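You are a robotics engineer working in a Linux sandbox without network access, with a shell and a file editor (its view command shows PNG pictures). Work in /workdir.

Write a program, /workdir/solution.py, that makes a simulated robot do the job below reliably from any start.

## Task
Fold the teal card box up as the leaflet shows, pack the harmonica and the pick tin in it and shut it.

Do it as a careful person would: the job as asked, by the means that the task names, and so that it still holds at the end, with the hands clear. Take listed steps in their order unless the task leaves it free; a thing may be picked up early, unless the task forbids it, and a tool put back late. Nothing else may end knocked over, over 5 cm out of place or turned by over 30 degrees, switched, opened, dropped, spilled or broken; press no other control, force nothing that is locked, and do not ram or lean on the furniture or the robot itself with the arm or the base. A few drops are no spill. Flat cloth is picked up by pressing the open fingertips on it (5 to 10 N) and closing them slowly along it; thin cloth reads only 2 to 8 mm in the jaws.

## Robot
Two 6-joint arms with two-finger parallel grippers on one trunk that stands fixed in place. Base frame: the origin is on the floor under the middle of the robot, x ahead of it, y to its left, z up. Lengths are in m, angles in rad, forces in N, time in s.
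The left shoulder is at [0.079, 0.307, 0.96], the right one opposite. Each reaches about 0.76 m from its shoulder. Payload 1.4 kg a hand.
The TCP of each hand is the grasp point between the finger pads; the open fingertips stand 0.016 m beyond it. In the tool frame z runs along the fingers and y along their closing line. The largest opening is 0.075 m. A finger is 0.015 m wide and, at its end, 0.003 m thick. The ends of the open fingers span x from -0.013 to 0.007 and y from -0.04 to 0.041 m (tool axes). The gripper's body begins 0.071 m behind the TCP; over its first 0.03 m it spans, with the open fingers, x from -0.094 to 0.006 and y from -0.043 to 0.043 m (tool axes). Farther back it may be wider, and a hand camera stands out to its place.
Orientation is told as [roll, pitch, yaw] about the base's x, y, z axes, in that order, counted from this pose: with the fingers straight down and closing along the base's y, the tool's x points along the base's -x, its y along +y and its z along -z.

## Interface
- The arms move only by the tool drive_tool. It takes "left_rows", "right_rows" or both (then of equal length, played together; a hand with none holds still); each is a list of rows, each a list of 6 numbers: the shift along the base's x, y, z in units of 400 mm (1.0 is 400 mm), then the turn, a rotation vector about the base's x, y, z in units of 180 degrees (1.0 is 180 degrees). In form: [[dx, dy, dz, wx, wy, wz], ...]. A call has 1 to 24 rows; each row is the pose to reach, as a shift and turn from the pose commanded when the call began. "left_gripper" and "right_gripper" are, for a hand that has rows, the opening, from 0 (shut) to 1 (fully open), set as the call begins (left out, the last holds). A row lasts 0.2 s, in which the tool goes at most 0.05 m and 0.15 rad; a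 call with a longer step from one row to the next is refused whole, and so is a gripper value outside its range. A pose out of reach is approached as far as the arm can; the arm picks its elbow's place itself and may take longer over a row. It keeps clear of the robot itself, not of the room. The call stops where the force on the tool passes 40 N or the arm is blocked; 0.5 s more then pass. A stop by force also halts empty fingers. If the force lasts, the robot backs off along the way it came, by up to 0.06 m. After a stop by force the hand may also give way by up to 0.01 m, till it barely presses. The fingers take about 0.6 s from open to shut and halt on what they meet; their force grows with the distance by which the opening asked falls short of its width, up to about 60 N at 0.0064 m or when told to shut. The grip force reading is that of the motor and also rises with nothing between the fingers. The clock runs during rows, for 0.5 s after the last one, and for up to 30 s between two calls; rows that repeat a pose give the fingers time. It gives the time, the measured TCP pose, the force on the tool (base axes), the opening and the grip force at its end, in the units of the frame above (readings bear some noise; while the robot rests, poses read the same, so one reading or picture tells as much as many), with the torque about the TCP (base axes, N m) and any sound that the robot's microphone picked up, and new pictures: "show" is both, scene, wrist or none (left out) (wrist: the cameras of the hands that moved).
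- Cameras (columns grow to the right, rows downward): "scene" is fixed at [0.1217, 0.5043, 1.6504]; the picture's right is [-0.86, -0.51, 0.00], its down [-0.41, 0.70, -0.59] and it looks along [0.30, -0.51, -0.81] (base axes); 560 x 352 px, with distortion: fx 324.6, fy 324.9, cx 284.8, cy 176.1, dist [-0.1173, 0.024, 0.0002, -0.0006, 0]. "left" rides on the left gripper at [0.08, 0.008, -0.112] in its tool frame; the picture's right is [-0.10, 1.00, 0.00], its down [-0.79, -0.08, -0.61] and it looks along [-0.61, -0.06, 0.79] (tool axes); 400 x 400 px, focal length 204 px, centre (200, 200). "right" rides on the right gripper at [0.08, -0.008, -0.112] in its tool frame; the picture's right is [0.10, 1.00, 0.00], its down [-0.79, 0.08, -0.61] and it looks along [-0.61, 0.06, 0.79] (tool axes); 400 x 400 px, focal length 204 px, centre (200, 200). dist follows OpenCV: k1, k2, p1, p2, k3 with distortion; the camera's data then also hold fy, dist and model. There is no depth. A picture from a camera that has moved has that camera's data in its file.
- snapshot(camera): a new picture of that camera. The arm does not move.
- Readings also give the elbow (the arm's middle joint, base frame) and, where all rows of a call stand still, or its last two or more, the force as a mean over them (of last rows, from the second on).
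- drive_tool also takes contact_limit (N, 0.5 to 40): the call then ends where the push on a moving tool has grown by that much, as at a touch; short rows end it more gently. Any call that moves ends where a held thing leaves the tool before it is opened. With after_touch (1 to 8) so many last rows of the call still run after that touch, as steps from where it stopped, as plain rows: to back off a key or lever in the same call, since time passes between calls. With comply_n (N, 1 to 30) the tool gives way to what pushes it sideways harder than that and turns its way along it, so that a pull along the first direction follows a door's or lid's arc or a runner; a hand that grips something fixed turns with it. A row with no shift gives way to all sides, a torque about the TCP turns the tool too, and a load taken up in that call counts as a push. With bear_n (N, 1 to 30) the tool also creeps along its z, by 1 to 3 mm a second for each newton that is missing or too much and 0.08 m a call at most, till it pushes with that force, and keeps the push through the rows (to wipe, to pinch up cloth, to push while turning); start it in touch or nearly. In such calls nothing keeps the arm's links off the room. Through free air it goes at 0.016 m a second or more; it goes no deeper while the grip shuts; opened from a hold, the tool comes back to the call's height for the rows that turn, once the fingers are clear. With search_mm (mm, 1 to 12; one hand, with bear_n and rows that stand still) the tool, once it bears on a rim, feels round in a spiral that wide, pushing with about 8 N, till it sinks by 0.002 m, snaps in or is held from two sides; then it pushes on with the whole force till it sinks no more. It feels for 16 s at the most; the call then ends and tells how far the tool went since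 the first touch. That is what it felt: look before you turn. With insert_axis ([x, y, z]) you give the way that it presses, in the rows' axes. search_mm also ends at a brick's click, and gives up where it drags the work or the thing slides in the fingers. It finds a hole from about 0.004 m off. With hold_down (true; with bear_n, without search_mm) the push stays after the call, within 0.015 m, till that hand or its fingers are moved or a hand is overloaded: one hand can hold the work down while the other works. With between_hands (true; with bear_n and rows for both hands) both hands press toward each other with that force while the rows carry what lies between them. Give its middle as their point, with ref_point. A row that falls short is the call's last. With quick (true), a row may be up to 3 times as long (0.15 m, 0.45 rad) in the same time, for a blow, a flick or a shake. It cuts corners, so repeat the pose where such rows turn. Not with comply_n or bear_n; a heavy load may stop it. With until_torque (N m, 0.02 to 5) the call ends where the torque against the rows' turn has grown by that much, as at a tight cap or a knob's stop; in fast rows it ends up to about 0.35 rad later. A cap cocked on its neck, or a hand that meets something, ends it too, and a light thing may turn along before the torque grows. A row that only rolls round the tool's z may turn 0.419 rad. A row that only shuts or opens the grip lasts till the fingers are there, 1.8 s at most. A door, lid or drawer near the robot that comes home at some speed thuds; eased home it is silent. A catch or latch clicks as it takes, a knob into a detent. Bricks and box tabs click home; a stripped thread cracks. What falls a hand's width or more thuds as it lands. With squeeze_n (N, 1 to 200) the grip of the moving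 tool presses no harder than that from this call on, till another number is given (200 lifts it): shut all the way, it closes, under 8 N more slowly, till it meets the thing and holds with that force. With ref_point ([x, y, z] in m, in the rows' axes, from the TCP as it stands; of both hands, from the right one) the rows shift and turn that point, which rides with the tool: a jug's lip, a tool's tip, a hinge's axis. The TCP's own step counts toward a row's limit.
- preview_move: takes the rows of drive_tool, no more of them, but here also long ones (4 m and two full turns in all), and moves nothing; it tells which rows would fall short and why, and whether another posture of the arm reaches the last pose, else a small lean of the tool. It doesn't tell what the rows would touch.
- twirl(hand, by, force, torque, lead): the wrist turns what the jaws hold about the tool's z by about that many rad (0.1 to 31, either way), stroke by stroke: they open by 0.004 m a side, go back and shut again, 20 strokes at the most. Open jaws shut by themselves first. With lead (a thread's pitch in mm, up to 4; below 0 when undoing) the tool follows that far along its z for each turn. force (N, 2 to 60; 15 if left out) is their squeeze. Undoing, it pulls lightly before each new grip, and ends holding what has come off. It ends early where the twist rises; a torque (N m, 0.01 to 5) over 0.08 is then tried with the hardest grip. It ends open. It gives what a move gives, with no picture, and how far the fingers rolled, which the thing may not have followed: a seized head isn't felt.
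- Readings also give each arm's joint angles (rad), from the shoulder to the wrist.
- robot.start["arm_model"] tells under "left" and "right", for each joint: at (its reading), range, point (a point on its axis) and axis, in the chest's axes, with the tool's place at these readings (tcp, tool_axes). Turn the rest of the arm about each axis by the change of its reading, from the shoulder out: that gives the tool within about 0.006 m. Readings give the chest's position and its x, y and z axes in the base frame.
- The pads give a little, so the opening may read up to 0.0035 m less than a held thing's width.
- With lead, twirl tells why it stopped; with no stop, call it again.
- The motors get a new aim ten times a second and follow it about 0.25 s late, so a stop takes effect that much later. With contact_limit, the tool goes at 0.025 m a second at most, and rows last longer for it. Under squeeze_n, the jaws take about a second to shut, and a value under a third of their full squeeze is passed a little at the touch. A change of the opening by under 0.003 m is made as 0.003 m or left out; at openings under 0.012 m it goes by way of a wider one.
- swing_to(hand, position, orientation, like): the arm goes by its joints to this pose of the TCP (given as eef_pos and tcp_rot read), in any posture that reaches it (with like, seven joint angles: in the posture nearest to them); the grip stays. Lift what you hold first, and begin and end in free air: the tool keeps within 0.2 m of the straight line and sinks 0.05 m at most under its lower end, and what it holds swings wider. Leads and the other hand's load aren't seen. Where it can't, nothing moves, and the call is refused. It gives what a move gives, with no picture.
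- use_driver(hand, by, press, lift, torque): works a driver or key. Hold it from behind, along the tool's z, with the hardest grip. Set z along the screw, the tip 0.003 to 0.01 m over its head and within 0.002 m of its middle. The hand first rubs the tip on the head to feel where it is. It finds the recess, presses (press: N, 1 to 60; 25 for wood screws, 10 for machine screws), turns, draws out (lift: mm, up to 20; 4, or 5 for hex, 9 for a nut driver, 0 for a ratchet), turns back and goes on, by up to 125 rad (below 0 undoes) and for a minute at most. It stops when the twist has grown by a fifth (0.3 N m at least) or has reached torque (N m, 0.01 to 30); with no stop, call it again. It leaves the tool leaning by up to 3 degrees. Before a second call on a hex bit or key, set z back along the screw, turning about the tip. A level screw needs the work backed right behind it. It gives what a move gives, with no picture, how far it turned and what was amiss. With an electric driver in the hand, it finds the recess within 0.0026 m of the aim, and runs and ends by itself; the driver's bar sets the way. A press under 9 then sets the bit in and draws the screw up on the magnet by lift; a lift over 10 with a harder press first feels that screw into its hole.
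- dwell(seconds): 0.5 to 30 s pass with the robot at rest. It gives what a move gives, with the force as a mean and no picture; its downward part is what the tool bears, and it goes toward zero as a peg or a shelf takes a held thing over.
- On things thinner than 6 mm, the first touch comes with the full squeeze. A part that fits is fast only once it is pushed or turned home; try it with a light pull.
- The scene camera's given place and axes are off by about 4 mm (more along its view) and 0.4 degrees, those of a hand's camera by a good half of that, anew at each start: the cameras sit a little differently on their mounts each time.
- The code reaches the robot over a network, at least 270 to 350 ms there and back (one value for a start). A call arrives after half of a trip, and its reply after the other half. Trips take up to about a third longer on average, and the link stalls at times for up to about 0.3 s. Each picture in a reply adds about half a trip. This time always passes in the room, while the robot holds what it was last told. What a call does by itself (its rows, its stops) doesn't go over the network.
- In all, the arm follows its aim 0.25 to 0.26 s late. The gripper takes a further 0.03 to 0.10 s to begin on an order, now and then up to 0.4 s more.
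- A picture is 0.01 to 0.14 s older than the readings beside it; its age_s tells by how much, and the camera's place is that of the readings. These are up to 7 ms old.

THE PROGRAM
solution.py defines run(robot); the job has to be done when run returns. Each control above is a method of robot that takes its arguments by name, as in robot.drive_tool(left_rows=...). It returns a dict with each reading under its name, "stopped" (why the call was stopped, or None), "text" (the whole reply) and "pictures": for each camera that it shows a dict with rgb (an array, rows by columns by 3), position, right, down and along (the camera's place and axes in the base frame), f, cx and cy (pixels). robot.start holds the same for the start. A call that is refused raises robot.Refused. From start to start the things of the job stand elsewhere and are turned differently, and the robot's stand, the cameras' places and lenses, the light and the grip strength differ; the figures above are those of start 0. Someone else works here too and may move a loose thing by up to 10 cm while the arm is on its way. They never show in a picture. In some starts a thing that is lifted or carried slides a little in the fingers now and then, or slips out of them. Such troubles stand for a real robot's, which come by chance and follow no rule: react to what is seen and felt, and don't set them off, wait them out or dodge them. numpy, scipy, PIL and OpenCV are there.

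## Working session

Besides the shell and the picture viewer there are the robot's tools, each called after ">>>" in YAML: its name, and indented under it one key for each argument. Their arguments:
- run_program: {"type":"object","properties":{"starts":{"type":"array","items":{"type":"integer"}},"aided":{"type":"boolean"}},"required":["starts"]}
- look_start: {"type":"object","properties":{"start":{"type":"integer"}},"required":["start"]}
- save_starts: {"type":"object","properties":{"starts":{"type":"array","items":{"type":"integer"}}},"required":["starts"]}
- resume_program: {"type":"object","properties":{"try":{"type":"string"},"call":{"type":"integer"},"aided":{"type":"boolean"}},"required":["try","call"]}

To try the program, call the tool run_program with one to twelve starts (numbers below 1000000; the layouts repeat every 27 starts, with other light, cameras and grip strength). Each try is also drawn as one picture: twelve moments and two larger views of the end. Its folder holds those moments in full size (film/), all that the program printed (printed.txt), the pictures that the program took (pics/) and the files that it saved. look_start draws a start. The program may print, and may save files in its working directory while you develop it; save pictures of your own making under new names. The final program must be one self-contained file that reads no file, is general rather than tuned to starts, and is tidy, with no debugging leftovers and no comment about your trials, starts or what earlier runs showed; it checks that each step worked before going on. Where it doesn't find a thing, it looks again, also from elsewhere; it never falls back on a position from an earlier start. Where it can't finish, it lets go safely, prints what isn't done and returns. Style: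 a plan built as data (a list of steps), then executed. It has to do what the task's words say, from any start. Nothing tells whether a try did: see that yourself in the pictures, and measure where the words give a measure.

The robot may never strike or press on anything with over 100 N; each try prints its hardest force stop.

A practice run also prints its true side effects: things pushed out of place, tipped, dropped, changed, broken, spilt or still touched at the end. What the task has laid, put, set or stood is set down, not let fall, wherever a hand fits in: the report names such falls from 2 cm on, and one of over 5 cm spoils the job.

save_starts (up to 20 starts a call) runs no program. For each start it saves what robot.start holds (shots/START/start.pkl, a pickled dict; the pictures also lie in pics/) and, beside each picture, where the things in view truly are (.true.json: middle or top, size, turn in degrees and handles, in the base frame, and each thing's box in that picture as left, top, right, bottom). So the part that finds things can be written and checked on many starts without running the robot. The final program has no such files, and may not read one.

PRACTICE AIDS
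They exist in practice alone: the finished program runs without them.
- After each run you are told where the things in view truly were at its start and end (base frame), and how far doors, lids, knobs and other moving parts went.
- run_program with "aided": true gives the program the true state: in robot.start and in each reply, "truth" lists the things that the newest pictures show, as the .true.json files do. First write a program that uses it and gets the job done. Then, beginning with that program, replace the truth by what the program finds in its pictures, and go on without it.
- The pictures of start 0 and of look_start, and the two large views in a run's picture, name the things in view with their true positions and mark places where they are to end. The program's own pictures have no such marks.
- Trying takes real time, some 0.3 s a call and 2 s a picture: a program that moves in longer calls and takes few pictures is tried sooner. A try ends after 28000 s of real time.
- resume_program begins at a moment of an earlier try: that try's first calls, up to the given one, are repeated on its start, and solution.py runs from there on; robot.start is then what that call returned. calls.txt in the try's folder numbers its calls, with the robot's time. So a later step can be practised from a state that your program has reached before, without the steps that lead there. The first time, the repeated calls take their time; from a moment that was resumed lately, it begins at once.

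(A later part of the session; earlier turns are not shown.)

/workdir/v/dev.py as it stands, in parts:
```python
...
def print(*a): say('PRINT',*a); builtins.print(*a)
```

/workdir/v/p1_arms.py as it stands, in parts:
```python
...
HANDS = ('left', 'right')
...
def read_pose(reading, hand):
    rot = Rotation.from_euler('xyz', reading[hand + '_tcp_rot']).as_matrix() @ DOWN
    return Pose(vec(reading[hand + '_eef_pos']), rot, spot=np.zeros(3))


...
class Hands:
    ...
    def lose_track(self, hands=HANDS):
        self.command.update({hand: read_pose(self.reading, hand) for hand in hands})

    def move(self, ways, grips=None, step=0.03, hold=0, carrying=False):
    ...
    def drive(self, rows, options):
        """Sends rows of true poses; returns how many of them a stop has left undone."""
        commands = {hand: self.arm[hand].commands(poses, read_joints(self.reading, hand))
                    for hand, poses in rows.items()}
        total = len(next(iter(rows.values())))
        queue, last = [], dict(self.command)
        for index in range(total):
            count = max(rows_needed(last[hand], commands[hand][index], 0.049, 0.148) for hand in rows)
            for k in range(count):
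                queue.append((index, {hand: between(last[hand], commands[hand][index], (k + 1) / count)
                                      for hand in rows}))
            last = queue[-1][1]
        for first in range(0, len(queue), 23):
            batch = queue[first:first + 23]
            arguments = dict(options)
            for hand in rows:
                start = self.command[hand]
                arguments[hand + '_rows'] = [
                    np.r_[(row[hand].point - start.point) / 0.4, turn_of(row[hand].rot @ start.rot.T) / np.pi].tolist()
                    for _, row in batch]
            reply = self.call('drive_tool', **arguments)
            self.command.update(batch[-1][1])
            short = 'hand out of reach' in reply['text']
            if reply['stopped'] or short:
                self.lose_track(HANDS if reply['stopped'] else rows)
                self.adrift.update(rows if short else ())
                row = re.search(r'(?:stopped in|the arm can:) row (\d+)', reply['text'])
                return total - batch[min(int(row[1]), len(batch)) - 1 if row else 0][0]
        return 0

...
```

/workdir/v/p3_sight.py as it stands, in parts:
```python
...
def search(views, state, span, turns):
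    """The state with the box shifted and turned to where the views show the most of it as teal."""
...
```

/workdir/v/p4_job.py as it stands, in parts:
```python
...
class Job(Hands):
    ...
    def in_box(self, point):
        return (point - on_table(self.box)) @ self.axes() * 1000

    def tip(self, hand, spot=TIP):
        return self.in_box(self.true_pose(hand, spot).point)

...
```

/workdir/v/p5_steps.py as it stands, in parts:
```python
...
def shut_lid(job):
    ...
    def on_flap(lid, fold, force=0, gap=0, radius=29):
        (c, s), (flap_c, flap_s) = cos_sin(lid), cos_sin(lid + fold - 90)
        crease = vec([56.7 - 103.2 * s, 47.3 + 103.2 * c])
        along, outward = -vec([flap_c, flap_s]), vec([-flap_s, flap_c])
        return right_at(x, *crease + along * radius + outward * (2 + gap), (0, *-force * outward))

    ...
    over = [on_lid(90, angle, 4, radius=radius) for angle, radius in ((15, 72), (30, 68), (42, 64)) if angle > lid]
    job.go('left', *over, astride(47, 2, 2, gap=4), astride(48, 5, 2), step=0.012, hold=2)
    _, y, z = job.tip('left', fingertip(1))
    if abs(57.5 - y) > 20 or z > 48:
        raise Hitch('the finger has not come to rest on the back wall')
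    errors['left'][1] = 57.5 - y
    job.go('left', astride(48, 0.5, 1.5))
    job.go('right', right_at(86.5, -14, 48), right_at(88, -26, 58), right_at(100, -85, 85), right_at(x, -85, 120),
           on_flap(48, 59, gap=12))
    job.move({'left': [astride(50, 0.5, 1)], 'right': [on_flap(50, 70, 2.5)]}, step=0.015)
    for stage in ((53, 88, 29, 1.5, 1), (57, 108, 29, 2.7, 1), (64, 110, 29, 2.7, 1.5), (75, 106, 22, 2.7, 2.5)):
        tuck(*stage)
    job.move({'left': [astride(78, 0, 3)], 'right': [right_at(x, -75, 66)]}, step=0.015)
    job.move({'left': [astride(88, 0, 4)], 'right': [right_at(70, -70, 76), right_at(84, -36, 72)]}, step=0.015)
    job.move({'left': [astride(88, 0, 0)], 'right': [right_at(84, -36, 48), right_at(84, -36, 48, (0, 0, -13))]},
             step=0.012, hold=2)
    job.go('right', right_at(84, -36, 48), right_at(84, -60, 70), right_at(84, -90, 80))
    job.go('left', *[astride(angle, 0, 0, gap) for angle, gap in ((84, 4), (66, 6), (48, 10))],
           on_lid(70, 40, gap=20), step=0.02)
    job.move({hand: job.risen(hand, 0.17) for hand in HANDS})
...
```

```bash
cd /workdir; cat > v/g1.py <<'EOF'
import glob,re,numpy as np
np.set_printoptions(precision=1,suppress=True,linewidth=200)
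P=re.compile(r'([lr]) (-?\d+),(-?\d+),(-?\d+) aim (-?\d+),(-?\d+),(-?\d+) f (-?\d+),(-?\d+),(-?\d+)')
for d in sorted(sum([glob.glob(f'/workdir/runs/{r}*') for r in ('098','099','102','104','107')],[])):
    L=open(d+'/log.txt').read(); 
    if 'shut the lid' not in L: continue
    pre,lid=L[L.index('fold the left side'):L.index('turn the box')],L[L.index('shut the lid'):]
    E={'l':[],'r':[]}
    for m in P.finditer(pre):
        v=np.array(m.groups()[1:],float)
        if v[5]>=70 and not v[6:].any(): E[m[1]].append(v[:3]-v[3:6])
    R=[np.array(m.groups()[1:],float) for m in P.finditer(lid) if m[1]=='r']
    k=[i for i,v in enumerate(R) if v[4]<-46 and v[5]>110]
    if not k: continue
    k=k[0]; Lf=[np.array(m.groups()[1:],float) for m in P.finditer(lid) if m[1]=='l']
    print(d.split('/')[-1][:13].ljust(13),'L',np.median(E['l'],0),'R',np.median(E['r'],0),'| free',R[k][1:3]-R[k][4:6],'touch',R[k+1][1:3]-R[k+1][4:6],R[k+2][1:3]-R[k+2][4:6],R[k+3][1:3]-R[k+3][4:6],'lz',[int(v[2]) for v in Lf[4:11]],re.search('SIGHT (.*)',lid)[1])
EOF
python3 v/g1.py
```

```text
098_start61   L [-1.  0. -2.] R [ 1. -2. -3.] | free [-2. -3.] touch [-1. -2.] [-1. -1.] [-1.  2.] lz [37, 36, 36, 37, 37, 36, 35] -0,1,0
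098_start69   L [-0.5  0.  -3. ] R [ 0. -1. -3.] | free [-1. -4.] touch [-1. -3.] [-1.  1.] [0. 0.] lz [35, 34, 34, 37, 37, 38, 36] 0,1,1
098_start70   L [ 0.  0. -1.] R [ 6.  0. -7.] | free [-6. -6.] touch [-7. -9.] [-7. -7.] [-7. -5.] lz [36, 36, 36, 39, 39, 38, 35] 2,4,1
098_start71   L [-0.5 -0.5 -2.5] R [ 0. -1. -2.] | free [-2. -2.] touch [-1. -1.] [-1.  0.] [-1.  2.] lz [37, 36, 36, 37, 37, 37, 34] 1,7,3
098_start73   L [ 0.  0. -2.] R [ 1. -2. -3.] | free [ 0. -4.] touch [-2. -3.] [-3. -2.] [-3.  1.] lz [35, 35, 34, 36, 37, 36, 35] 1,3,1
098_start74   L [ 0. -1. -2.] R [ 1. -1. -3.] | free [-1. -2.] touch [-1. -2.] [-1.  0.] [-1.  1.] lz [37, 36, 36, 37, 37, 36, 35] 3,6,3
098_start76   L [ 0.  -0.5 -2. ] R [ 1. -1. -3.] | free [ 0. -3.] touch [-1. -2.] [-2. -1.] [-1. -2.] lz [35, 34, 34, 36, 36, 36, 33] 2,4,1
098_start77   L [ 0. -1. -3.] R [ 0.  0. -2.] | free [ 0. -2.] touch [-1.  0.] [-1.  1.] [1. 0.] lz [35, 35, 34, 36, 37, 37, 35] 2,-0,-4
098_start79   L [ 1.   0.  -2.5] R [-1.  0. -3.] | free [ 0. -3.] touch [ 0. -1.] [-1.  0.] [-1.  2.] lz [36, 35, 35, 36, 37, 38, 34] 1,2,-2
099_start37   L [ 0.  0. -2.] R [ 0. -1. -2.] | free [ 0. -1.] touch [-1. -2.] [-2.  0.] [-1.  3.] lz [38, 36, 36, 37, 37, 37, 36] 1,4,3
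099_start69   L [-1.  0. -2.] R [ 1. -2. -3.] | free [-2. -4.] touch [-2. -4.] [-1. -3.] [-1.  0.] lz [38, 37, 38, 40, 39, 37, 34] 1,1,-1
099_start77   L [ 0.  0. -2.] R [ 0. -1. -2.] | free [ 0. -1.] touch [-2. -1.] [-1.  0.] [-1.  1.] lz [35, 36, 36, 37, 37, 37, 35] -0,2,0
099_start80   L [ 0.  0. -3.] R [ 4. -3. -6.] | free [-2. -1.] touch [-1. -3.] [1. 0.] [5. 3.] lz [53, 40, 39, 42, 44, 49, 47] 2,1,-1
102_start108  L [ 0. -1. -3.] R [ 0. -1. -2.] | free [-1. -1.] touch [-2. -1.] [-2.  0.] [-1. -1.] lz [36, 35, 35, 37, 38, 38, 33] 2,4,1
102_start110  L [ 0.  0. -2.] R [ 0.  0. -2.] | free [-2.  0.] touch [-1. -1.] [-1.  1.] [0. 0.] lz [37, 35, 36, 37, 39, 38, 35] 2,4,2
102_start112  L [ 1.  0. -2.] R [ 0.  0. -2.] | free [-1. -1.] touch [-1. -2.] [0. 1.] [-2.  3.] lz [37, 35, 35, 36, 36, 36, 34] 1,5,3
102_start114  L [ 0.  -0.5 -3. ] R [ 1.5 -1.  -3. ] | free [ 0. -2.] touch [-1.  0.] [-2.  1.] [-1.  0.] lz [37, 36, 36, 37, 39, 39, 35] 1,5,0
102_start116  L [ 0.  0. -2.] R [ 0. -1. -3.] | free [-1. -5.] touch [-1. -3.] [-1. -2.] [-2.  1.] lz [37, 36, 35, 36, 37, 37, 34] 3,5,3
102_start117  L [ 0.   0.  -2.5] R [ 0. -1. -3.] | free [ 0. -3.] touch [-2. -1.] [-2.  0.] [-2.  3.] lz [37, 34, 34, 35, 36, 38, 34] -0,7,1
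102_start119  L [ 0.  1. -2.] R [ 3.  0. -4.] | free [-5. -5.] touch [-3. -3.] [-2.  0.] [-1.  0.] lz [37, 35, 36, 38, 39, 39, 36] 1,4,5
102_start121  L [ 0.   0.  -2.5] R [ 1. -1. -3.] | free [-1. -3.] touch [-3. -2.] [-2. -1.] [-2. -2.] lz [38, 36, 36, 37, 39, 40, 35] 2,1,-1
102_start122  L [ 0.  0. -2.] R [ 0. -1. -2.] | free [-1. -2.] touch [-3. -1.] [-3.  1.] [-1. -1.] lz [38, 37, 37, 38, 38, 38, 35] -3,1,4
102_start126  L [ 0.  0. -2.] R [ 0.  0. -3.] | free [-2. -3.] touch [-2. -2.] [ 0. -1.] [0. 1.] lz [38, 36, 37, 38, 37, 37, 36] -0,3,3
102_start129  L [-1.   0.  -2.5] R [ 0. -1. -2.] | free [-1. -3.] touch [-1. -1.] [-2.  0.] [-1. -1.] lz [37, 35, 33, 35, 37, 38, 34] 2,3,3
102_start132  L [ 0.  0. -3.] R [ 0.  0. -2.] | free [ 0. -3.] touch [ 0. -1.] [0. 0.] [-2.  2.] lz [37, 36, 36, 37, 38, 37, 34] 2,2,1
104_start142  L [-1.  -0.5 -1. ] R [ 2. -2. -4.] | free [ 1. -4.] touch [-1. -1.] [-1.  0.] [-1.  3.] lz [35, 34, 34, 37, 37, 37, 34] 0,2,1
104_start150  L [ 0.  0. -3.] R [ 0. -1. -3.] | free [-2. -3.] touch [-1. -2.] [-1.  0.] [-2.  2.] lz [35, 35, 36, 38, 38, 38, 33] 1,2,-2
104_start151  L [ 0.  0. -2.] R [ 0. -1. -2.] | free [-1. -3.] touch [-2. -3.] [-2.  0.] [0. 2.] lz [38, 36, 36, 38, 38, 37, 36] 2,3,1
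107_start163  L [ 0.  0. -2.] R [ 0. -2. -3.] | free [-1. -3.] touch [ 0. -4.] [-1. -2.] [-1.  1.] lz [36, 34, 34, 36, 37, 37, 35] 1,3,0
107_start169  L [ 0.  0. -2.] R [ 0. -1. -3.] | free [-2. -4.] touch [-2. -3.] [-2. -4.] [-2.  0.] lz [37, 37, 36, 36, 37, 38, 36] 1,2,-0
107_start175  L [ 0.  0. -3.] R [ 1.  0. -3.] | free [-1. -2.] touch [-1. -2.] [-2.  1.] [-1.  0.] lz [37, 36, 36, 37, 38, 39, 33] 2,1,3
107_start177  L [ 0.  0. -2.] R [ 0. -1. -2.] | free [-1. -2.] touch [ 0. -1.] [0. 1.] [-1.  2.] lz [37, 36, 36, 36, 37, 36, 35] 1,2,1
107_start179  L [ 0. -1. -3.] R [ 1. -1. -2.] | free [-2. -2.] touch [-2. -1.] [-1.  0.] [-1.  3.] lz [38, 35, 36, 36, 37, 37, 35] 2,6,3
107_start184  L [ 0.  0. -3.] R [ 0. -1. -3.] | free [ 0. -3.] touch [ 0. -2.] [0. 0.] [0. 2.] lz [36, 34, 35, 36, 37, 36, 34] 2,4,1
107_start185  L [ 0.  0. -2.] R [ 0.  0. -2.] | free [ 0. -3.] touch [-1. -4.] [-2. -1.] [-2.  1.] lz [39, 37, 37, 38, 38, 38, 36] 1,4,-0
107_start187  L [ 1.  0. -2.] R [ 4.  1. -7.] | free [-6. -9.] touch [ -6. -10.] [-3. -7.] [-7. -5.] lz [38, 40, 40, 42, 46, 52, 46] -1,4,3
107_start188  L [ 0.  0. -2.] R [ 0. -1. -2.] | free [-1. -2.] touch [-1. -2.] [-1.  0.] [-1.  3.] lz [36, 35, 35, 37, 37, 37, 34] 0,0,3
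107_start204  L [ 0.  0. -2.] R [ 0. -1. -3.] | free [ 0. -3.] touch [ 0. -2.] [ 0. -2.] [-2.  1.] lz [38, 35, 36, 36, 39, 39, 35] -0,2,-0
```

```bash
cd /workdir; cat > v/g2.py <<'EOF'
import glob,re,sys,numpy as np
P=re.compile(r'([lr]) (-?\d+),(-?\d+),(-?\d+) aim (-?\d+),(-?\d+),(-?\d+) f (-?\d+),(-?\d+),(-?\d+)')
for d in sum([sorted(glob.glob(f'/workdir/runs/{r}*')) for r in sys.argv[1:]],[]):
    out=[]
    for l in open(d+'/log.txt'):
        M=[np.array(m.groups()[1:],int) for m in P.finditer(l)]
        if 'stopped in' in l: out.append('<'+('force' if 'limit' in l else 'lost' if 'left the tool' in l else 'other')+'>')
        elif 'swing' in l and out and not out[-1].startswith('sw'): out.append('sw'+l.split()[3])
        elif len(M)==2 and M[0][5]==M[1][5]==180 and abs(M[0][3])<120: out.append('%d/%d'%(M[0][2]-180,M[1][2]-180))
    print(d.split('/')[-1],' '.join(out))
EOF
python3 v/g2.py 107_start187 098_start70 099_start80 102_start119 104_start142 107_start188; grep 'passed its limit' runs/107_start187/log.txt
```

```text
107_start187 -5/-4 swl 1/2 2/1 1/0 3/1 1/1 2/-3 1/-1 <force> -2/-7 -1/-7 -4/-7 -4/-5 3/-7 2/-8 -1/-6 -2/-5 0/-5 -2/-6 2/-7 2/-6 -3/-7 1/-6 -1/-6 2/-6 1/-5 1/-6 -1/-6 -1/-6
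098_start70 3/0 -5/-4 3/1 -1/-2 0/-1 <force> -4/-7 -4/-8 -4/-6 -4/-4 3/-6 2/-9 -2/-8 1/-6 1/-5 -1/-6 2/-7 2/-5 -1/-6
099_start80 3/-2 swl 1/1 1/-5 3/-2 <force> 0/-8 -5/-6 -5/-8 -4/-8 -6/-7 -3/-7 -4/-4 0/-7 1/-9 -3/-6 -3/-6 -1/-3 -3/-4 <lost> <lost> 0/-1 <lost> <lost> -1/-2 3/-2 1/2 -2/-1 -2/0
102_start119 0/-3 swl 1/2 2/-5 0/2 1/0 -1/-2 -3/-3 <force> -3/-7 -1/-6 -2/-6 -2/-7 -3/-3 -4/-4 <lost> 1/-3 0/-4 -1/-2 -2/-3 1/-1 -3/-2 1/-3 1/-2 -1/-4
104_start142 -3/-2 swl <lost> <lost> 1/1 3/0 0/0 2/1 1/-2 0/-1 1/-2 <force> 0/-9 2/-8 -3/-7 -2/-6 <lost> 2/-2 0/-2 -3/-3 -1/-2 0/-1 -4/-1 2/-2 1/-1 -2/-2
107_start188 -6/-2 swl 1/1 3/-4 2/-2 0/-4 -3/-2 2/-2 -5/-2 -3/0 1/-1 1/-3 -2/-1 -2/-1 -1/0 -3/0 0/-2 1/0 -4/-2
#139 264s l -71,82,19 aim -70,22,22 f 0,0,0 w6.0 |  stopped in row 8 (right hand): the force on the tool passed its limit at 40 N (the readings are from after the stop); the commanded pose is now the measured one
```

```bash
cd /workdir; python3 - <<'EOF'
s=open('/workdir/v/p1_arms.py').read()
s=s.replace('''        self.command.update({hand: read_pose(self.reading, hand) for hand in hands})
''','''        """After a stop the pose commanded is only near the one read, until the hand next swings."""
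        self.command.update({hand: read_pose(self.reading, hand) for hand in hands})
        self.adrift.update(hands)
''')
s=s.replace('''            short = 'hand out of reach' in reply['text']
            if reply['stopped'] or short:
                self.lose_track(HANDS if reply['stopped'] else rows)
                self.adrift.update(rows if short else ())
''','''            if reply['stopped'] or 'hand out of reach' in reply['text']:
                self.lose_track(HANDS if reply['stopped'] else rows)
''')
open('/workdir/v/p1_arms.py','w').write(s)
s=open('/workdir/v/p5_steps.py').read()
s=s.replace('''           on_flap(48, 59, gap=12))
''','''           on_flap(48, 59, gap=12))
    lag = job.tip('right') - job.in_box(job.aim['right'].point)
    errors['right'] += lag - np.clip(lag, -3, 3)  # a finger that hangs low would miss the flap
''')
open('/workdir/v/p5_steps.py','w').write(s)
EOF
diff v/bak2/p1_arms.py v/p1_arms.py; diff v/bak2/p5_steps.py v/p5_steps.py; v/mk "resume='auto',tries=2"
```

```text
223a224
>         """After a stop the pose commanded is only near the one read, until the hand next swings."""
224a226
>         self.adrift.update(hands)
268,269c270
<             short = 'hand out of reach' in reply['text']
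<             if reply['stopped'] or short:
---
>             if reply['stopped'] or 'hand out of reach' in reply['text']:
271d271
<                 self.adrift.update(rows if short else ())
480a481,482
>     lag = job.tip('right') - job.in_box(job.aim['right'].point)
>     errors['right'] += lag - np.clip(lag, -3, 3)  # a finger that hangs low would miss the flap
```

>>> resume_program:
  try: "107_start187"
  call: 298
  aided: true

```text
start 187: the program ran to its end; ended at 735 s after 61 calls; force stops 1, the hardest at 40 N; side effects: none; picture: runs/108_start187/film.png
truly, at the start (base frame, m): teal card box middle [0.503, 0.124, 0.751], turned -54.0 degrees; harmonica middle [0.54, 0.378, 0.76], turned -34.0 degrees; teal card box inside top [0.504, 0.125, 0.753], turned -54.0 degrees; pick tin middle [0.543, -0.181, 0.759], turned -54.0 degrees; teal card box left front ear middle [0.371, 0.165, 0.751], turned to -0.0 degrees (shut 90.0, open 0.0); teal card box left side middle [0.438, 0.213, 0.751], turned to -0.0 degrees (shut 90.0, open 0.0); teal card box inner wall middle [0.394, 0.046, 0.751], turned to -0.0 degrees (shut 90.0, open 0.0); teal card box wall top middle [0.416, 0.061, 0.751], turned to -0.0 degrees (shut 90.0, open 0.0); teal card box front wall middle [0.438, 0.077, 0.751], turned to -0.0 degrees (shut 90.0, open 0.0); teal card box left back ear middle [0.503, 0.26, 0.751], turned to 0.0 degrees (shut 90.0, open 0.0); teal card box right front ear middle [0.5, -0.014, 0.751], turned to -0.0 degrees (shut 90.0, open 0.0); teal card box back wall middle [0.568, 0.171, 0.751], turned to -0.0 degrees (shut 90.0, open 0.0); green plug middle [0.612, -0.424, 0.757], turned 90.0 degrees; green plug middle [0.612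, -0.466, 0.757], turned 90.0 degrees; red plug middle [0.612, -0.383, 0.757], turned 90.0 degrees; teal card box right side middle [0.567, 0.035, 0.751], turned to -0.0 degrees (shut 90.0, open 0.0)
truly, at the end (base frame, m): teal card box middle [0.397, -0.038, 0.751], turned 16.0 degrees; harmonica middle [0.37, -0.032, 0.763], turned 41.0 degrees; teal card box inside top [0.396, -0.037, 0.753], turned 16.0 degrees; pick tin middle [0.449, -0.029, 0.762], turned 90.0 degrees; teal card box lid flap middle [0.381, 0.017, 0.907], turned to -6.0 degrees (shut 90.0, open 0.0); teal card box right lid wing middle [0.46, 0.038, 0.837], turned to 92.0 degrees (shut 90.0, open 0.0); teal card box lid middle [0.377, 0.032, 0.838], turned to 52.5 degrees (shut 90.0, open 0.0); teal card box wall top middle [0.411, -0.09, 0.799], turned to 85.2 degrees (shut 90.0, open 0.0); teal card box front wall middle [0.412, -0.093, 0.775], turned to 89.4 degrees (shut 90.0, open 0.0); teal card box inner wall middle [0.41, -0.086, 0.776], turned to 93.9 degrees (shut 90.0, open 0.0); teal card box right back ear middle [0.44, 0.031, 0.775], turned to 86.3 degrees (shut 90.0, open 0.0); teal card box left lid wing middle [0.303, -0.007, 0.837], turned to 92.3 degrees (shut 90.0, open 0.0); teal card box left side middle [0.313, -0.062, 0.775], turned to 89.0 degrees (shut 90.0, open 0.0); teal card box back wall middle [0.377, 0.03, 0.77], turned to 51.8 degrees (shut 90.0, open 0.0); teal card box right side middle [0.48, -0.014, 0.775], turned to 89.0 degrees (shut 90.0, open 0.0); teal card box left back ear middle [0.324, -0.002, 0.775], turned to 86.3 degrees (shut 90.0, open 0.0)
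truly, parts that move: teal card box left front ear turns from 90 (shut) to 0 (open) degrees: -0 at the start, -27.5 to 149.1 on the way, 89.6 at the end; teal card box left side turns from 90 (shut) to 0 (open) degrees: -0 at the start, -0.1 to 146.1 on the way, 89 at the end; teal card box inner wall turns from 90 (shut) to 0 (open) degrees: -0 at the start, -0 to 109.7 on the way, 93.9 at the end; teal card box wall top turns from 90 (shut) to 0 (open) degrees: -0 at the start, -0.1 to 88.1 on the way, 85.2 at the end; teal card box front wall turns from 90 (shut) to 0 (open) degrees: -0 at the start, -0 to 91.9 on the way, 89.4 at the end; teal card box left back ear turns from 90 (shut) to 0 (open) degrees: 0 at the start, -27.5 to 144.1 on the way, 86.3 at the end; teal card box right front ear turns from 90 (shut) to 0 (open) degrees: -0 at the start, -22.2 to 145.2 on the way, 89.6 at the end; teal card box back wall turns from 90 (shut) to 0 (open) degrees: -0 at the start, -0.3 to 90.5 on the way, 51.8 at the end
FAILED shut the lid
```

```bash
cd /workdir; v/L 108 '^[#=]|TRUE|SIGHT|DONE|FAIL|resume' 130
```

```text
##### /workdir/runs/108_start187
resume /workdir/runs/107_start187/state_298.pkl
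== [298] shut the lid (real 0s)
#299 626s l 50,202,180 aim 50,203,180 f 0,0,0 w75.0 | r 88,-45,116 aim 86,-40,120 f 0,0,0 w0.0 | 
   SIGHT -1,5,3
#301 629s r 95,-25,44 aim 87,-19,45 f 1,-0,-14 w0.0 | 
#302 631s l 51,156,64 aim 51,156,61 f 0,0,0 w75.0 | 
#303 634s l 48,50,118 aim 51,51,119 f -0,-1,-0 w75.0 | 
#304 637s l 48,53,40 aim 51,53,35 f 0,-5,-2 w75.0 | 
#305 638s l 49,55,38 aim 51,53,35 f 0,-0,-2 w75.0 | 
#306 641s r 52,-62,111 aim 51,-56,118 f 0,0,0 w0.0 | 
#307 642s l 50,52,38 aim 51,53,35 f 0,-0,-1 w75.0 | r 51,-55,91 aim 51,-50,102 f -0,1,-2 w0.0 | 
#308 644s l 51,48,40 aim 51,53,35 f -0,-1,-1 w75.0 | r 52,-52,83 aim 51,-47,89 f -0,2,-2 w0.0 | 
#309 645s l 50,49,42 aim 51,53,35 f -0,-3,-1 w75.0 | r 53,-49,71 aim 51,-41,77 f -0,2,-1 w0.0 | 
#310 647s r 53,-48,69 aim 51,-41,77 f -0,5,-1 w0.0 | 
#311 648s r 53,-48,69 aim 51,-41,77 f -0,5,-1 w0.0 | 
#312 649s r 53,-48,69 aim 51,-41,77 f -0,5,-1 w0.0 | 
#313 650s r 53,-48,69 aim 51,-41,77 f -0,5,-1 w0.0 | 
#314 652s l 51,47,48 aim 51,53,35 f -0,-3,-2 w75.0 | r 53,-47,59 aim 51,-43,65 f -0,5,-1 w0.0 | 
#315 653s r 53,-47,59 aim 51,-43,65 f -0,5,-1 w0.0 | 
#316 654s r 53,-47,59 aim 51,-43,65 f -0,5,-1 w0.0 | 
#317 656s r 53,-47,59 aim 51,-43,65 f -0,5,-1 w0.0 | 
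#318 657s r 53,-47,59 aim 51,-43,65 f -0,5,-1 w0.0 | 
#319 658s l 51,46,51 aim 51,53,35 f -0,-3,-2 w74.7 | r 53,-52,43 aim 51,-46,53 f 0,5,0 w0.0 | 
#320 659s r 53,-52,43 aim 51,-46,53 f 0,5,0 w0.0 | 
#321 661s r 53,-52,43 aim 51,-46,53 f -0,5,0 w0.0 | 
#322 662s r 53,-52,43 aim 51,-46,53 f -0,5,0 w0.0 | 
#323 663s r 53,-52,43 aim 51,-46,53 f -0,5,0 w0.0 | 
#324 665s l 52,44,44 aim 51,53,35 f 0,0,-3 w75.0 | r 51,-84,54 aim 51,-77,67 f 0,0,0 w0.0 | 
#325 667s l 60,55,41 aim 51,53,35 f 0,0,-4 w75.0 | r 84,-54,61 aim 85,-38,73 f 0,0,0 w0.0 | 
#326 669s l 59,55,41 aim 51,53,35 f 0,0,0 w75.0 | r 88,-52,46 aim 85,-38,49 f 0,0,-13 w0.0 | 
#327 671s r 85,-96,71 aim 85,-92,81 f 0,0,0 w0.0 | 
#328 674s l 52,62,116 aim 51,63,119 f 0,0,0 w75.0 | 
#329 676s l 51,90,166 aim 51,89,170 f 0,0,0 w75.0 | r 86,-97,160 aim 85,-92,170 f 0,0,0 w0.0 | 
#330 680s l 61,90,178 aim 60,90,180 f 0,0,0 w0.0 | r 1,-95,174 aim 0,-90,180 f 0,0,0 w0.0 | 
   TRUE (385,-31,9.0) ls=89 rfe=90 lfe=90 rbe=86 fw=89 wt=85 iw=94 bw=52 l=50 lf=-6 rlw=93 llw=93  
== [332] shut the lid (real 92s)
#333 688s l 50,82,177 aim 50,83,180 f 0,0,0 w75.0 | r 85,-46,116 aim 87,-40,120 f 0,0,0 w0.0 | 
   SIGHT -3,3,1
#335 690s r 98,-24,44 aim 90,-17,47 f 1,0,-14 w0.0 | 
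#336 692s l 54,81,113 aim 53,82,111 f 0,0,0 w75.0 | 
#337 694s l 52,6,90 aim 53,1,96 f 0,-1,-1 w75.0 | 
#338 696s l 50,54,31 aim 53,55,35 f 0,-5,-2 w75.0 | 
#339 698s l 50,58,30 aim 53,54,35 f -0,-0,-2 w75.0 | 
#340 701s r 54,-59,112 aim 53,-55,120 f 0,0,0 w0.0 | 
#341 702s l 50,56,31 aim 53,54,35 f -0,-0,-1 w75.0 | r 52,-55,94 aim 53,-50,105 f -0,1,-2 w0.0 | 
#342 704s l 52,51,34 aim 53,54,35 f -0,-2,-1 w75.0 | r 52,-50,83 aim 53,-47,92 f -0,2,-2 w0.0 | 
#343 705s r 53,-49,85 aim 53,-47,92 f 0,1,-1 w0.0 | 
#344 706s r 53,-51,84 aim 53,-47,92 f 0,-0,0 w0.0 | 
#345 707s l 53,45,39 aim 53,54,35 f -0,-3,-1 w75.0 | r 52,-40,77 aim 53,-41,80 f 0,2,-1 w0.0 | 
#346 709s l 54,43,43 aim 53,54,35 f -0,-3,-2 w75.0 | r 52,-40,67 aim 53,-43,68 f 0,2,-0 w0.0 | 
#347 710s l 53,41,42 aim 53,54,35 f -0,-3,-2 w75.0 | r 52,-45,56 aim 53,-46,56 f 0,2,0 w0.0 | 
#348 712s l 54,48,36 aim 53,54,35 f 0,0,-3 w75.0 | r 52,-81,60 aim 53,-77,70 f 0,0,0 w0.0 | 
#349 713s l 59,54,40 aim 53,54,35 f 0,0,-4 w75.0 | r 86,-57,62 aim 87,-38,76 f 0,0,0 w0.0 | 
#350 716s l 59,56,40 aim 53,54,35 f 0,0,0 w75.0 | r 90,-56,46 aim 87,-38,52 f 0,0,-13 w0.0 | 
#351 718s r 86,-97,69 aim 87,-92,84 f 0,0,0 w0.0 | 
#352 721s l 54,62,117 aim 53,64,119 f 0,0,0 w75.0 | 
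#353 723s l 53,91,166 aim 53,91,170 f 0,0,0 w75.0 | r 82,-98,160 aim 87,-92,170 f 0,0,0 w0.0 | 
#354 727s l 73,79,183 aim 73,80,180 f 0,0,0 w0.0 | r -13,-94,174 aim -14,-89,180 f 0,0,0 w0.0 | 
   TRUE (397,-38,16.0) rs=89 ls=89 lfe=90 rbe=86 fw=89 wt=85 iw=94 bw=52 l=53 lf=-6 rlw=92 llw=92  
FAILED shut the lid
PRINT FAILED shut the lid
#357 732s l 73,80,183 aim 74,80,180 f 0,0,0 w0.0 | r -34,-81,174 aim -34,-76,180 f 0,0,0 w0.0 | 
#358 734s l 73,79,183 aim 74,80,180 f 0,0,0 w26.1 | r -34,-81,174 aim -34,-76,180 f 0,0,0 w26.1 | 
#359 735s l 73,79,183 aim 74,80,180 f 0,0,0 w26.1 | r -35,-81,174 aim -34,-76,180 f 0,0,0 w26.1 | 
```

```bash
cd /workdir; ls; wc -l v/p[1-6]_*.py; cat v/mk; cat v/dev.py
```

```text
__pycache__
pics
runs
shots
solution.py
start0
v
w
  302 v/p1_arms.py
  108 v/p2_card.py
  311 v/p3_sight.py
  225 v/p4_job.py
  618 v/p5_steps.py
   86 v/p6_plan.py
 1650 total
#!/bin/bash
cd /workdir; cat v/p[1-6]_*.py v/dev.py > solution.py; [ -f v/exp.py ] && cat v/exp.py >> solution.py; echo "CFG.update($1)" >> solution.py; python3 -m py_compile solution.py


# ================================================================ development only
import pickle, time, os, traceback
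from scipy.spatial import ConvexHull
np.set_printoptions(precision=3,suppress=True,linewidth=200)
CFG=dict(resume=None,stop=None,use_truth=False,item_truth=False,check=True,only=None,spy=False)
_log=open('log.txt','w'); REC=[]; N=[0]; STEP=['']
import builtins
def say(*a): builtins.print(*a,file=_log,flush=True)
def short(n): return ''.join(w[0] for w in n.split())
def fmt(v): return ','.join(f'{a:.0f}' for a in v)
_call=Hands.call
def call(self,control,**k):
    try: o=_call(self,control,**k)
    except self.robot.Refused as e: say('  REFUSED',control,str(e)[:300]); raise
    N[0]+=1
    if control=='snapshot': return o
    extra=[l for l in o['text'].split('\n') if not l.startswith(('left','right','chest','time:','stops so far')) or 'out of reach' in l]
    m=f"#{N[0]} {o['time']:.0f}s "
    for h in HANDS:
        if h+'_rows' in k or k.get('hand')==h:
            if self.box is None or control!='drive_tool': m+=f"{control[:5]} {h[0]} {fmt(self.true_pose(h).point*1e3)} "
            else: a=self.aim[h]; m+=f"{h[0]} {fmt(self.tip(h,a.spot))} aim {fmt(self.in_box(a.point))} f {fmt(a.force@self.axes())} w{o[h+'_width']*1e3:.1f} | "
    say(m,*extra); return o
Hands.call=call
_view=Job.view
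def view(self,c):
    V=_view(self,c); V.truth={t['name']:t for t in self.reading.get('truth',[])}; V.n=N[0]
    REC.append(dict(kind='view',n=N[0],step=STEP[0],name=c,picture=V.picture,reading={k:v for k,v in V.reading.items() if k not in('pictures','truth','text','arm_model')},camera=tuple(V.camera),truth=V.truth,box=None if self.box is None else self.box.copy()))
    return V
Job.view=view
def true_state(self,views):
    T={}; s=self.box.copy()
    for V in views: T.update(V.truth)
    b=T.get('teal card box')
    if b: s[:2]=b['centre'][:2]; s[2]+=np.radians(wrap(b['yaw']-np.degrees(s[2])))
    known=[]
    for n in SLOT:
        if 'teal card box '+n in T: s[SLOT[n]]=np.radians(T['teal card box '+n]['now']); known.append(n)
    return s,known,b
def show_state(s,known=SLOT): return f'({s[0]*1e3:.0f},{s[1]*1e3:.0f},{np.degrees(s[2]):.1f}) '+' '.join(f'{short(n)}={np.degrees(s[SLOT[n]]):.0f}' for n in known if abs(s[SLOT[n]])>.03)
_track=Job.track
def track(self,views,loose,*a,**k):
    prior=self.box.copy(); t=time.time(); r=_track(self,views,loose,*a,**k); t=time.time()-t
    REC.append(dict(kind='track',ns=[V.n for V in views],prior=prior,loose=list(loose),step=STEP[0],args=(a,k),result=self.box.copy()))
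    if any(V.truth for V in views):
        s,known,b=true_state(self,views); d=self.box-s
        say('   TRUE',show_state(s,known),'' if b is None else f"tilt {b['tilt']}" if b['tilt'] else '','' if b else 'NOBOX')
        say(f'   err ({d[0]*1e3:.1f},{d[1]*1e3:.1f},{np.degrees(d[2]):.1f})',*[f'{short(n)}{np.degrees(d[SLOT[n]]):+.0f}' for n in known if abs(d[SLOT[n]])>.05],f'[{t:.1f}s]',f'share {r:.2f}')
        if CFG['use_truth']: self.box=s
    else: say('   SEEN',show_state(self.box),f'[{t:.1f}s]',f'share {r:.2f}')
    return r
Job.track=track
_se=Job.sight_error
def sight_errors(self,a):
    r=_se(self,a); say('   SIGHT',fmt(r)); return r
Job.sight_error=sight_errors
_cal=Job.calibrate
def calibrate(self,views):
    t=time.time(); r=_cal(self,views); say('calibrated',len(r),'of',len(views),show_state(self.box),f'[{time.time()-t:.1f}s]')
    for h in HANDS: say('  ',h,np.round(np.degrees(self.arm[h].offset),1),np.round(self.arm[h].mount*1e3,1))
    if views[0].truth: s=true_state(self,views[-4:])[0]; say('   err',np.round((self.box-s)[:3]*[1e3,1e3,57.3],1))
    return r
Job.calibrate=calibrate
_adj=Job.adjust
def adjust(self):
    b=self.box.copy(); t=time.time(); _adj(self)
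    if self.touches:
        say('adjusted',show_state(self.box),'touch z',[round((self.true_pose(h,reading=r).point[2]-TABLE)*1e3,1) for h,r in self.touches.items()],'errs',np.round([norm(self.sighting_error(s)) for s in self.sightings],1),f'[{time.time()-t:.1f}s]')
        for h in HANDS: say('  ',h,np.round(np.degrees(self.arm[h].offset),1),np.round(self.arm[h].mount*1e3,1))
        REC.append(dict(kind='touch',touches={h:{k:v for k,v in r.items() if k not in('pictures','truth','text','arm_model')} for h,r in self.touches.items()}))
Job.adjust=adjust
def find_truth(self,name,near=None):
    for c in (KINDS[name].hand,'scene',OTHER[KINDS[name].hand]):
        t=self.view(c).truth.get(name)
        if t: self.things[name]=Thing(vec(t['centre'][:2]),t['yaw']); say('   ITEM',name,t['centre'],t['yaw'],t['tilt'],'in box',fmt(self.in_box(vec(t['centre'])))); return
    say('   ITEM unseen',name)
    if near is None: raise Hitch('unseen')
_spot=spot_thing
def spot_thing(view,kind,centre,span):
    sc,th=_spot(view,kind,centre,span); name=[n for n in KINDS if kind in KINDS[n].looks][0]; t=view.truth.get(name)
    say(f'   SPOT #{view.n} {name}{"/edge"*(kind.rim>.02)} {sc:.2f} at {fmt(th.xy*1e3)} {th.heading}',f"true {fmt(vec(t['centre'])*1e3)} {t['yaw']} tilt {t['tilt']}" if t else ''); return sc,th
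_HC={}
def hand_geo(w):
    k=round(w*1e3)
    if k not in _HC:
        P=[]; E=[]
        for h in hand_hulls(k*1e-3)+CAMERA_HULLS:
            c=ConvexHull(h); E.append(c.equations)
            for tri in c.simplices:
                for a,b in ((0,1),(1,2),(0,2)): P.append(np.linspace(h[tri[a]],h[tri[b]],5))
        _HC[k]=(np.unique(np.round(np.concatenate(P),4),axis=0),E)
    return _HC[k]
def hull_dist(P,pose,w):
    L=(P-pose.point)@pose.rot; return min((L@e[:,:3].T+e[:,3]).max(1).min() for e in hand_geo(w)[1])
_drive=Hands.drive
def drive(self,rows,grips):
    if CFG['check'] and self.box is not None:
        W={h:grips[h+'_gripper']*.075 if h+'_gripper' in grips else self.width(h) for h in HANDS}; n=len(next(iter(rows.values()))); idx=sorted(set(list(range(0,n,3))+[n-1])); worst=(1,0); msg={}
        C={h:self.arm[h].commands([rows[h][i] for i in idx],read_joints(self.reading,h)) if h in rows else [self.command[h]]*len(idx) for h in HANDS}
        for j,i in enumerate(idx):
            a,b=C['left'][j],C['right'][j]
            if norm(a.point-b.point)<.25: worst=min(worst,(min(hull_dist(hand_geo(W['left'])[0]@a.rot.T+a.point,b,W['right']),hull_dist(hand_geo(W['right'])[0]@b.rot.T+b.point,a,W['left'])),i))
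            for h in rows:
                p=about(rows[h][i],np.zeros(3)); G=hand_geo(W[h])[0]; low=(G[G[:,2]<0]@p.rot.T+p.point)[:,2].min()-TABLE
                if low<.002: msg[h+' table']=f'{low*1e3:.0f}@{i}'
                c,wr=p.point+p.rot@[.08,0,-.112],p.point+p.rot@[-.044,0,-.24]
                if c[0]<.19 or wr[0]<.19: msg[h+' body']=f'{c[0]:.2f},{wr[0]:.2f}@{i}'
                q,e=self.arm[h].solve(rows[h][i],np.clip(read_joints(self.reading,h),self.arm[h].low,self.arm[h].high))
                if e>.002: msg[h+' reach']=f'{e*1e3:.0f}@{i}/{n} {np.round(q,2)}'
        if worst[0]<.022: msg['hands']=f'{worst[0]*1e3:.0f}@{worst[1]}/{n}'
        if msg: say('  !!',msg)
    r=_drive(self,rows,grips)
    if CFG['spy'] and any(k in STEP[0] for k in CFG['spy']):
        V=[self.view(h) for h in CFG.get('cams',rows)]; s,known,b=true_state(self,V); say('      spy',show_state(s,[n for n in known if abs(s[SLOT[n]]-self.box[SLOT[n]])>.04]),b and b['tilt'] or '')
    return r
Hands.drive=drive
def dump(job,index):
    d={k:v for k,v in job.__dict__.items() if k not in('robot','reading','arm','aim','command','things','sightings')}
    d['arm']={h:a.__dict__ for h,a in job.arm.items()}
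    for k in('aim','command','things'): d[k]={h:tuple(p) for h,p in getattr(job,k).items()}
    pickle.dump((index,N[0],d),open(f'state_{N[0]}.pkl','wb'))
def load(robot,f):
    index,N[0],d=pickle.load(open(f,'rb')); job=Job.__new__(Job); job.__dict__.update(d); job.robot=robot; job.reading=robot.start; job.__dict__.setdefault('handled',set(KINDS))
    job.arm={h:Arm.__new__(Arm) for h in HANDS}
    for h in HANDS: job.arm[h].__dict__.update(d['arm'][h])
    for k,c in(('aim',Pose),('command',Pose),('things',Thing)): setattr(job,k,{h:c(*p) for h,p in d[k].items()})
    return index,job
def find_state(robot):
    import glob
    if robot.start['time']==0: return None
    out=[]
    for f in glob.glob('/workdir/runs/*/calls.txt'):
        d=os.path.dirname(f)
        if int(os.path.basename(d)[:3])<68: continue
        for l in open(f):
            w=l.split()
            if len(w)>1 and w[0].isdigit() and abs(float(w[1])-robot.start['time'])<.26 and os.path.exists(f'{d}/state_{w[0]}.pkl'):
                c=pickle.load(open(f'{d}/state_{w[0]}.pkl','rb'))[2]['command']
                out.append((abs(float(w[1])-robot.start['time'])+5*sum(norm(c[h][0]-vec(robot.start[h+'_eef_pos'])) for h in HANDS),f'{d}/state_{w[0]}.pkl'))
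    return min(out)[1]
def run(robot):
    if CFG['item_truth']: Job.find=find_truth
    t0=time.time()
    if CFG['resume']=='auto': CFG['resume']=find_state(robot); say('resume',CFG['resume'])
    first,job=load(robot,CFG['resume']) if CFG['resume'] else (0,Job(robot))
    try:
        if CFG['only']: return CFG['only'](job)
        if CFG.get('first'): first=[CFG['first'] in p.name for p in PLAN].index(True)
        for index,step in list(enumerate(PLAN))[first:]:
            if CFG['stop'] and CFG['stop'] in step.name: break
            STEP[0]=step.name; act=step.act
            def act(job,act=act): dump(job,index); say(f'== [{N[0]}] {step.name} (real {time.time()-t0:.0f}s)'); return act(job)
            if not carry_out(job,step._replace(act=act,tries=min(step.tries,CFG.get('tries',99)) if step.tries<9 else step.tries)): say('FAILED',step.name); print('FAILED',step.name); job.let_go(); break
        else: say('ALL DONE'); print('ALL DONE')
        dump(job,index)
    except Exception as e: say(traceback.format_exc()[-900:]); builtins.print("CRASH",repr(e))
    finally: pickle.dump(REC,open('rec.pkl','wb')); say(f'real {time.time()-t0:.0f}s')
import builtins
def print(*a): say('PRINT',*a); builtins.print(*a)
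```

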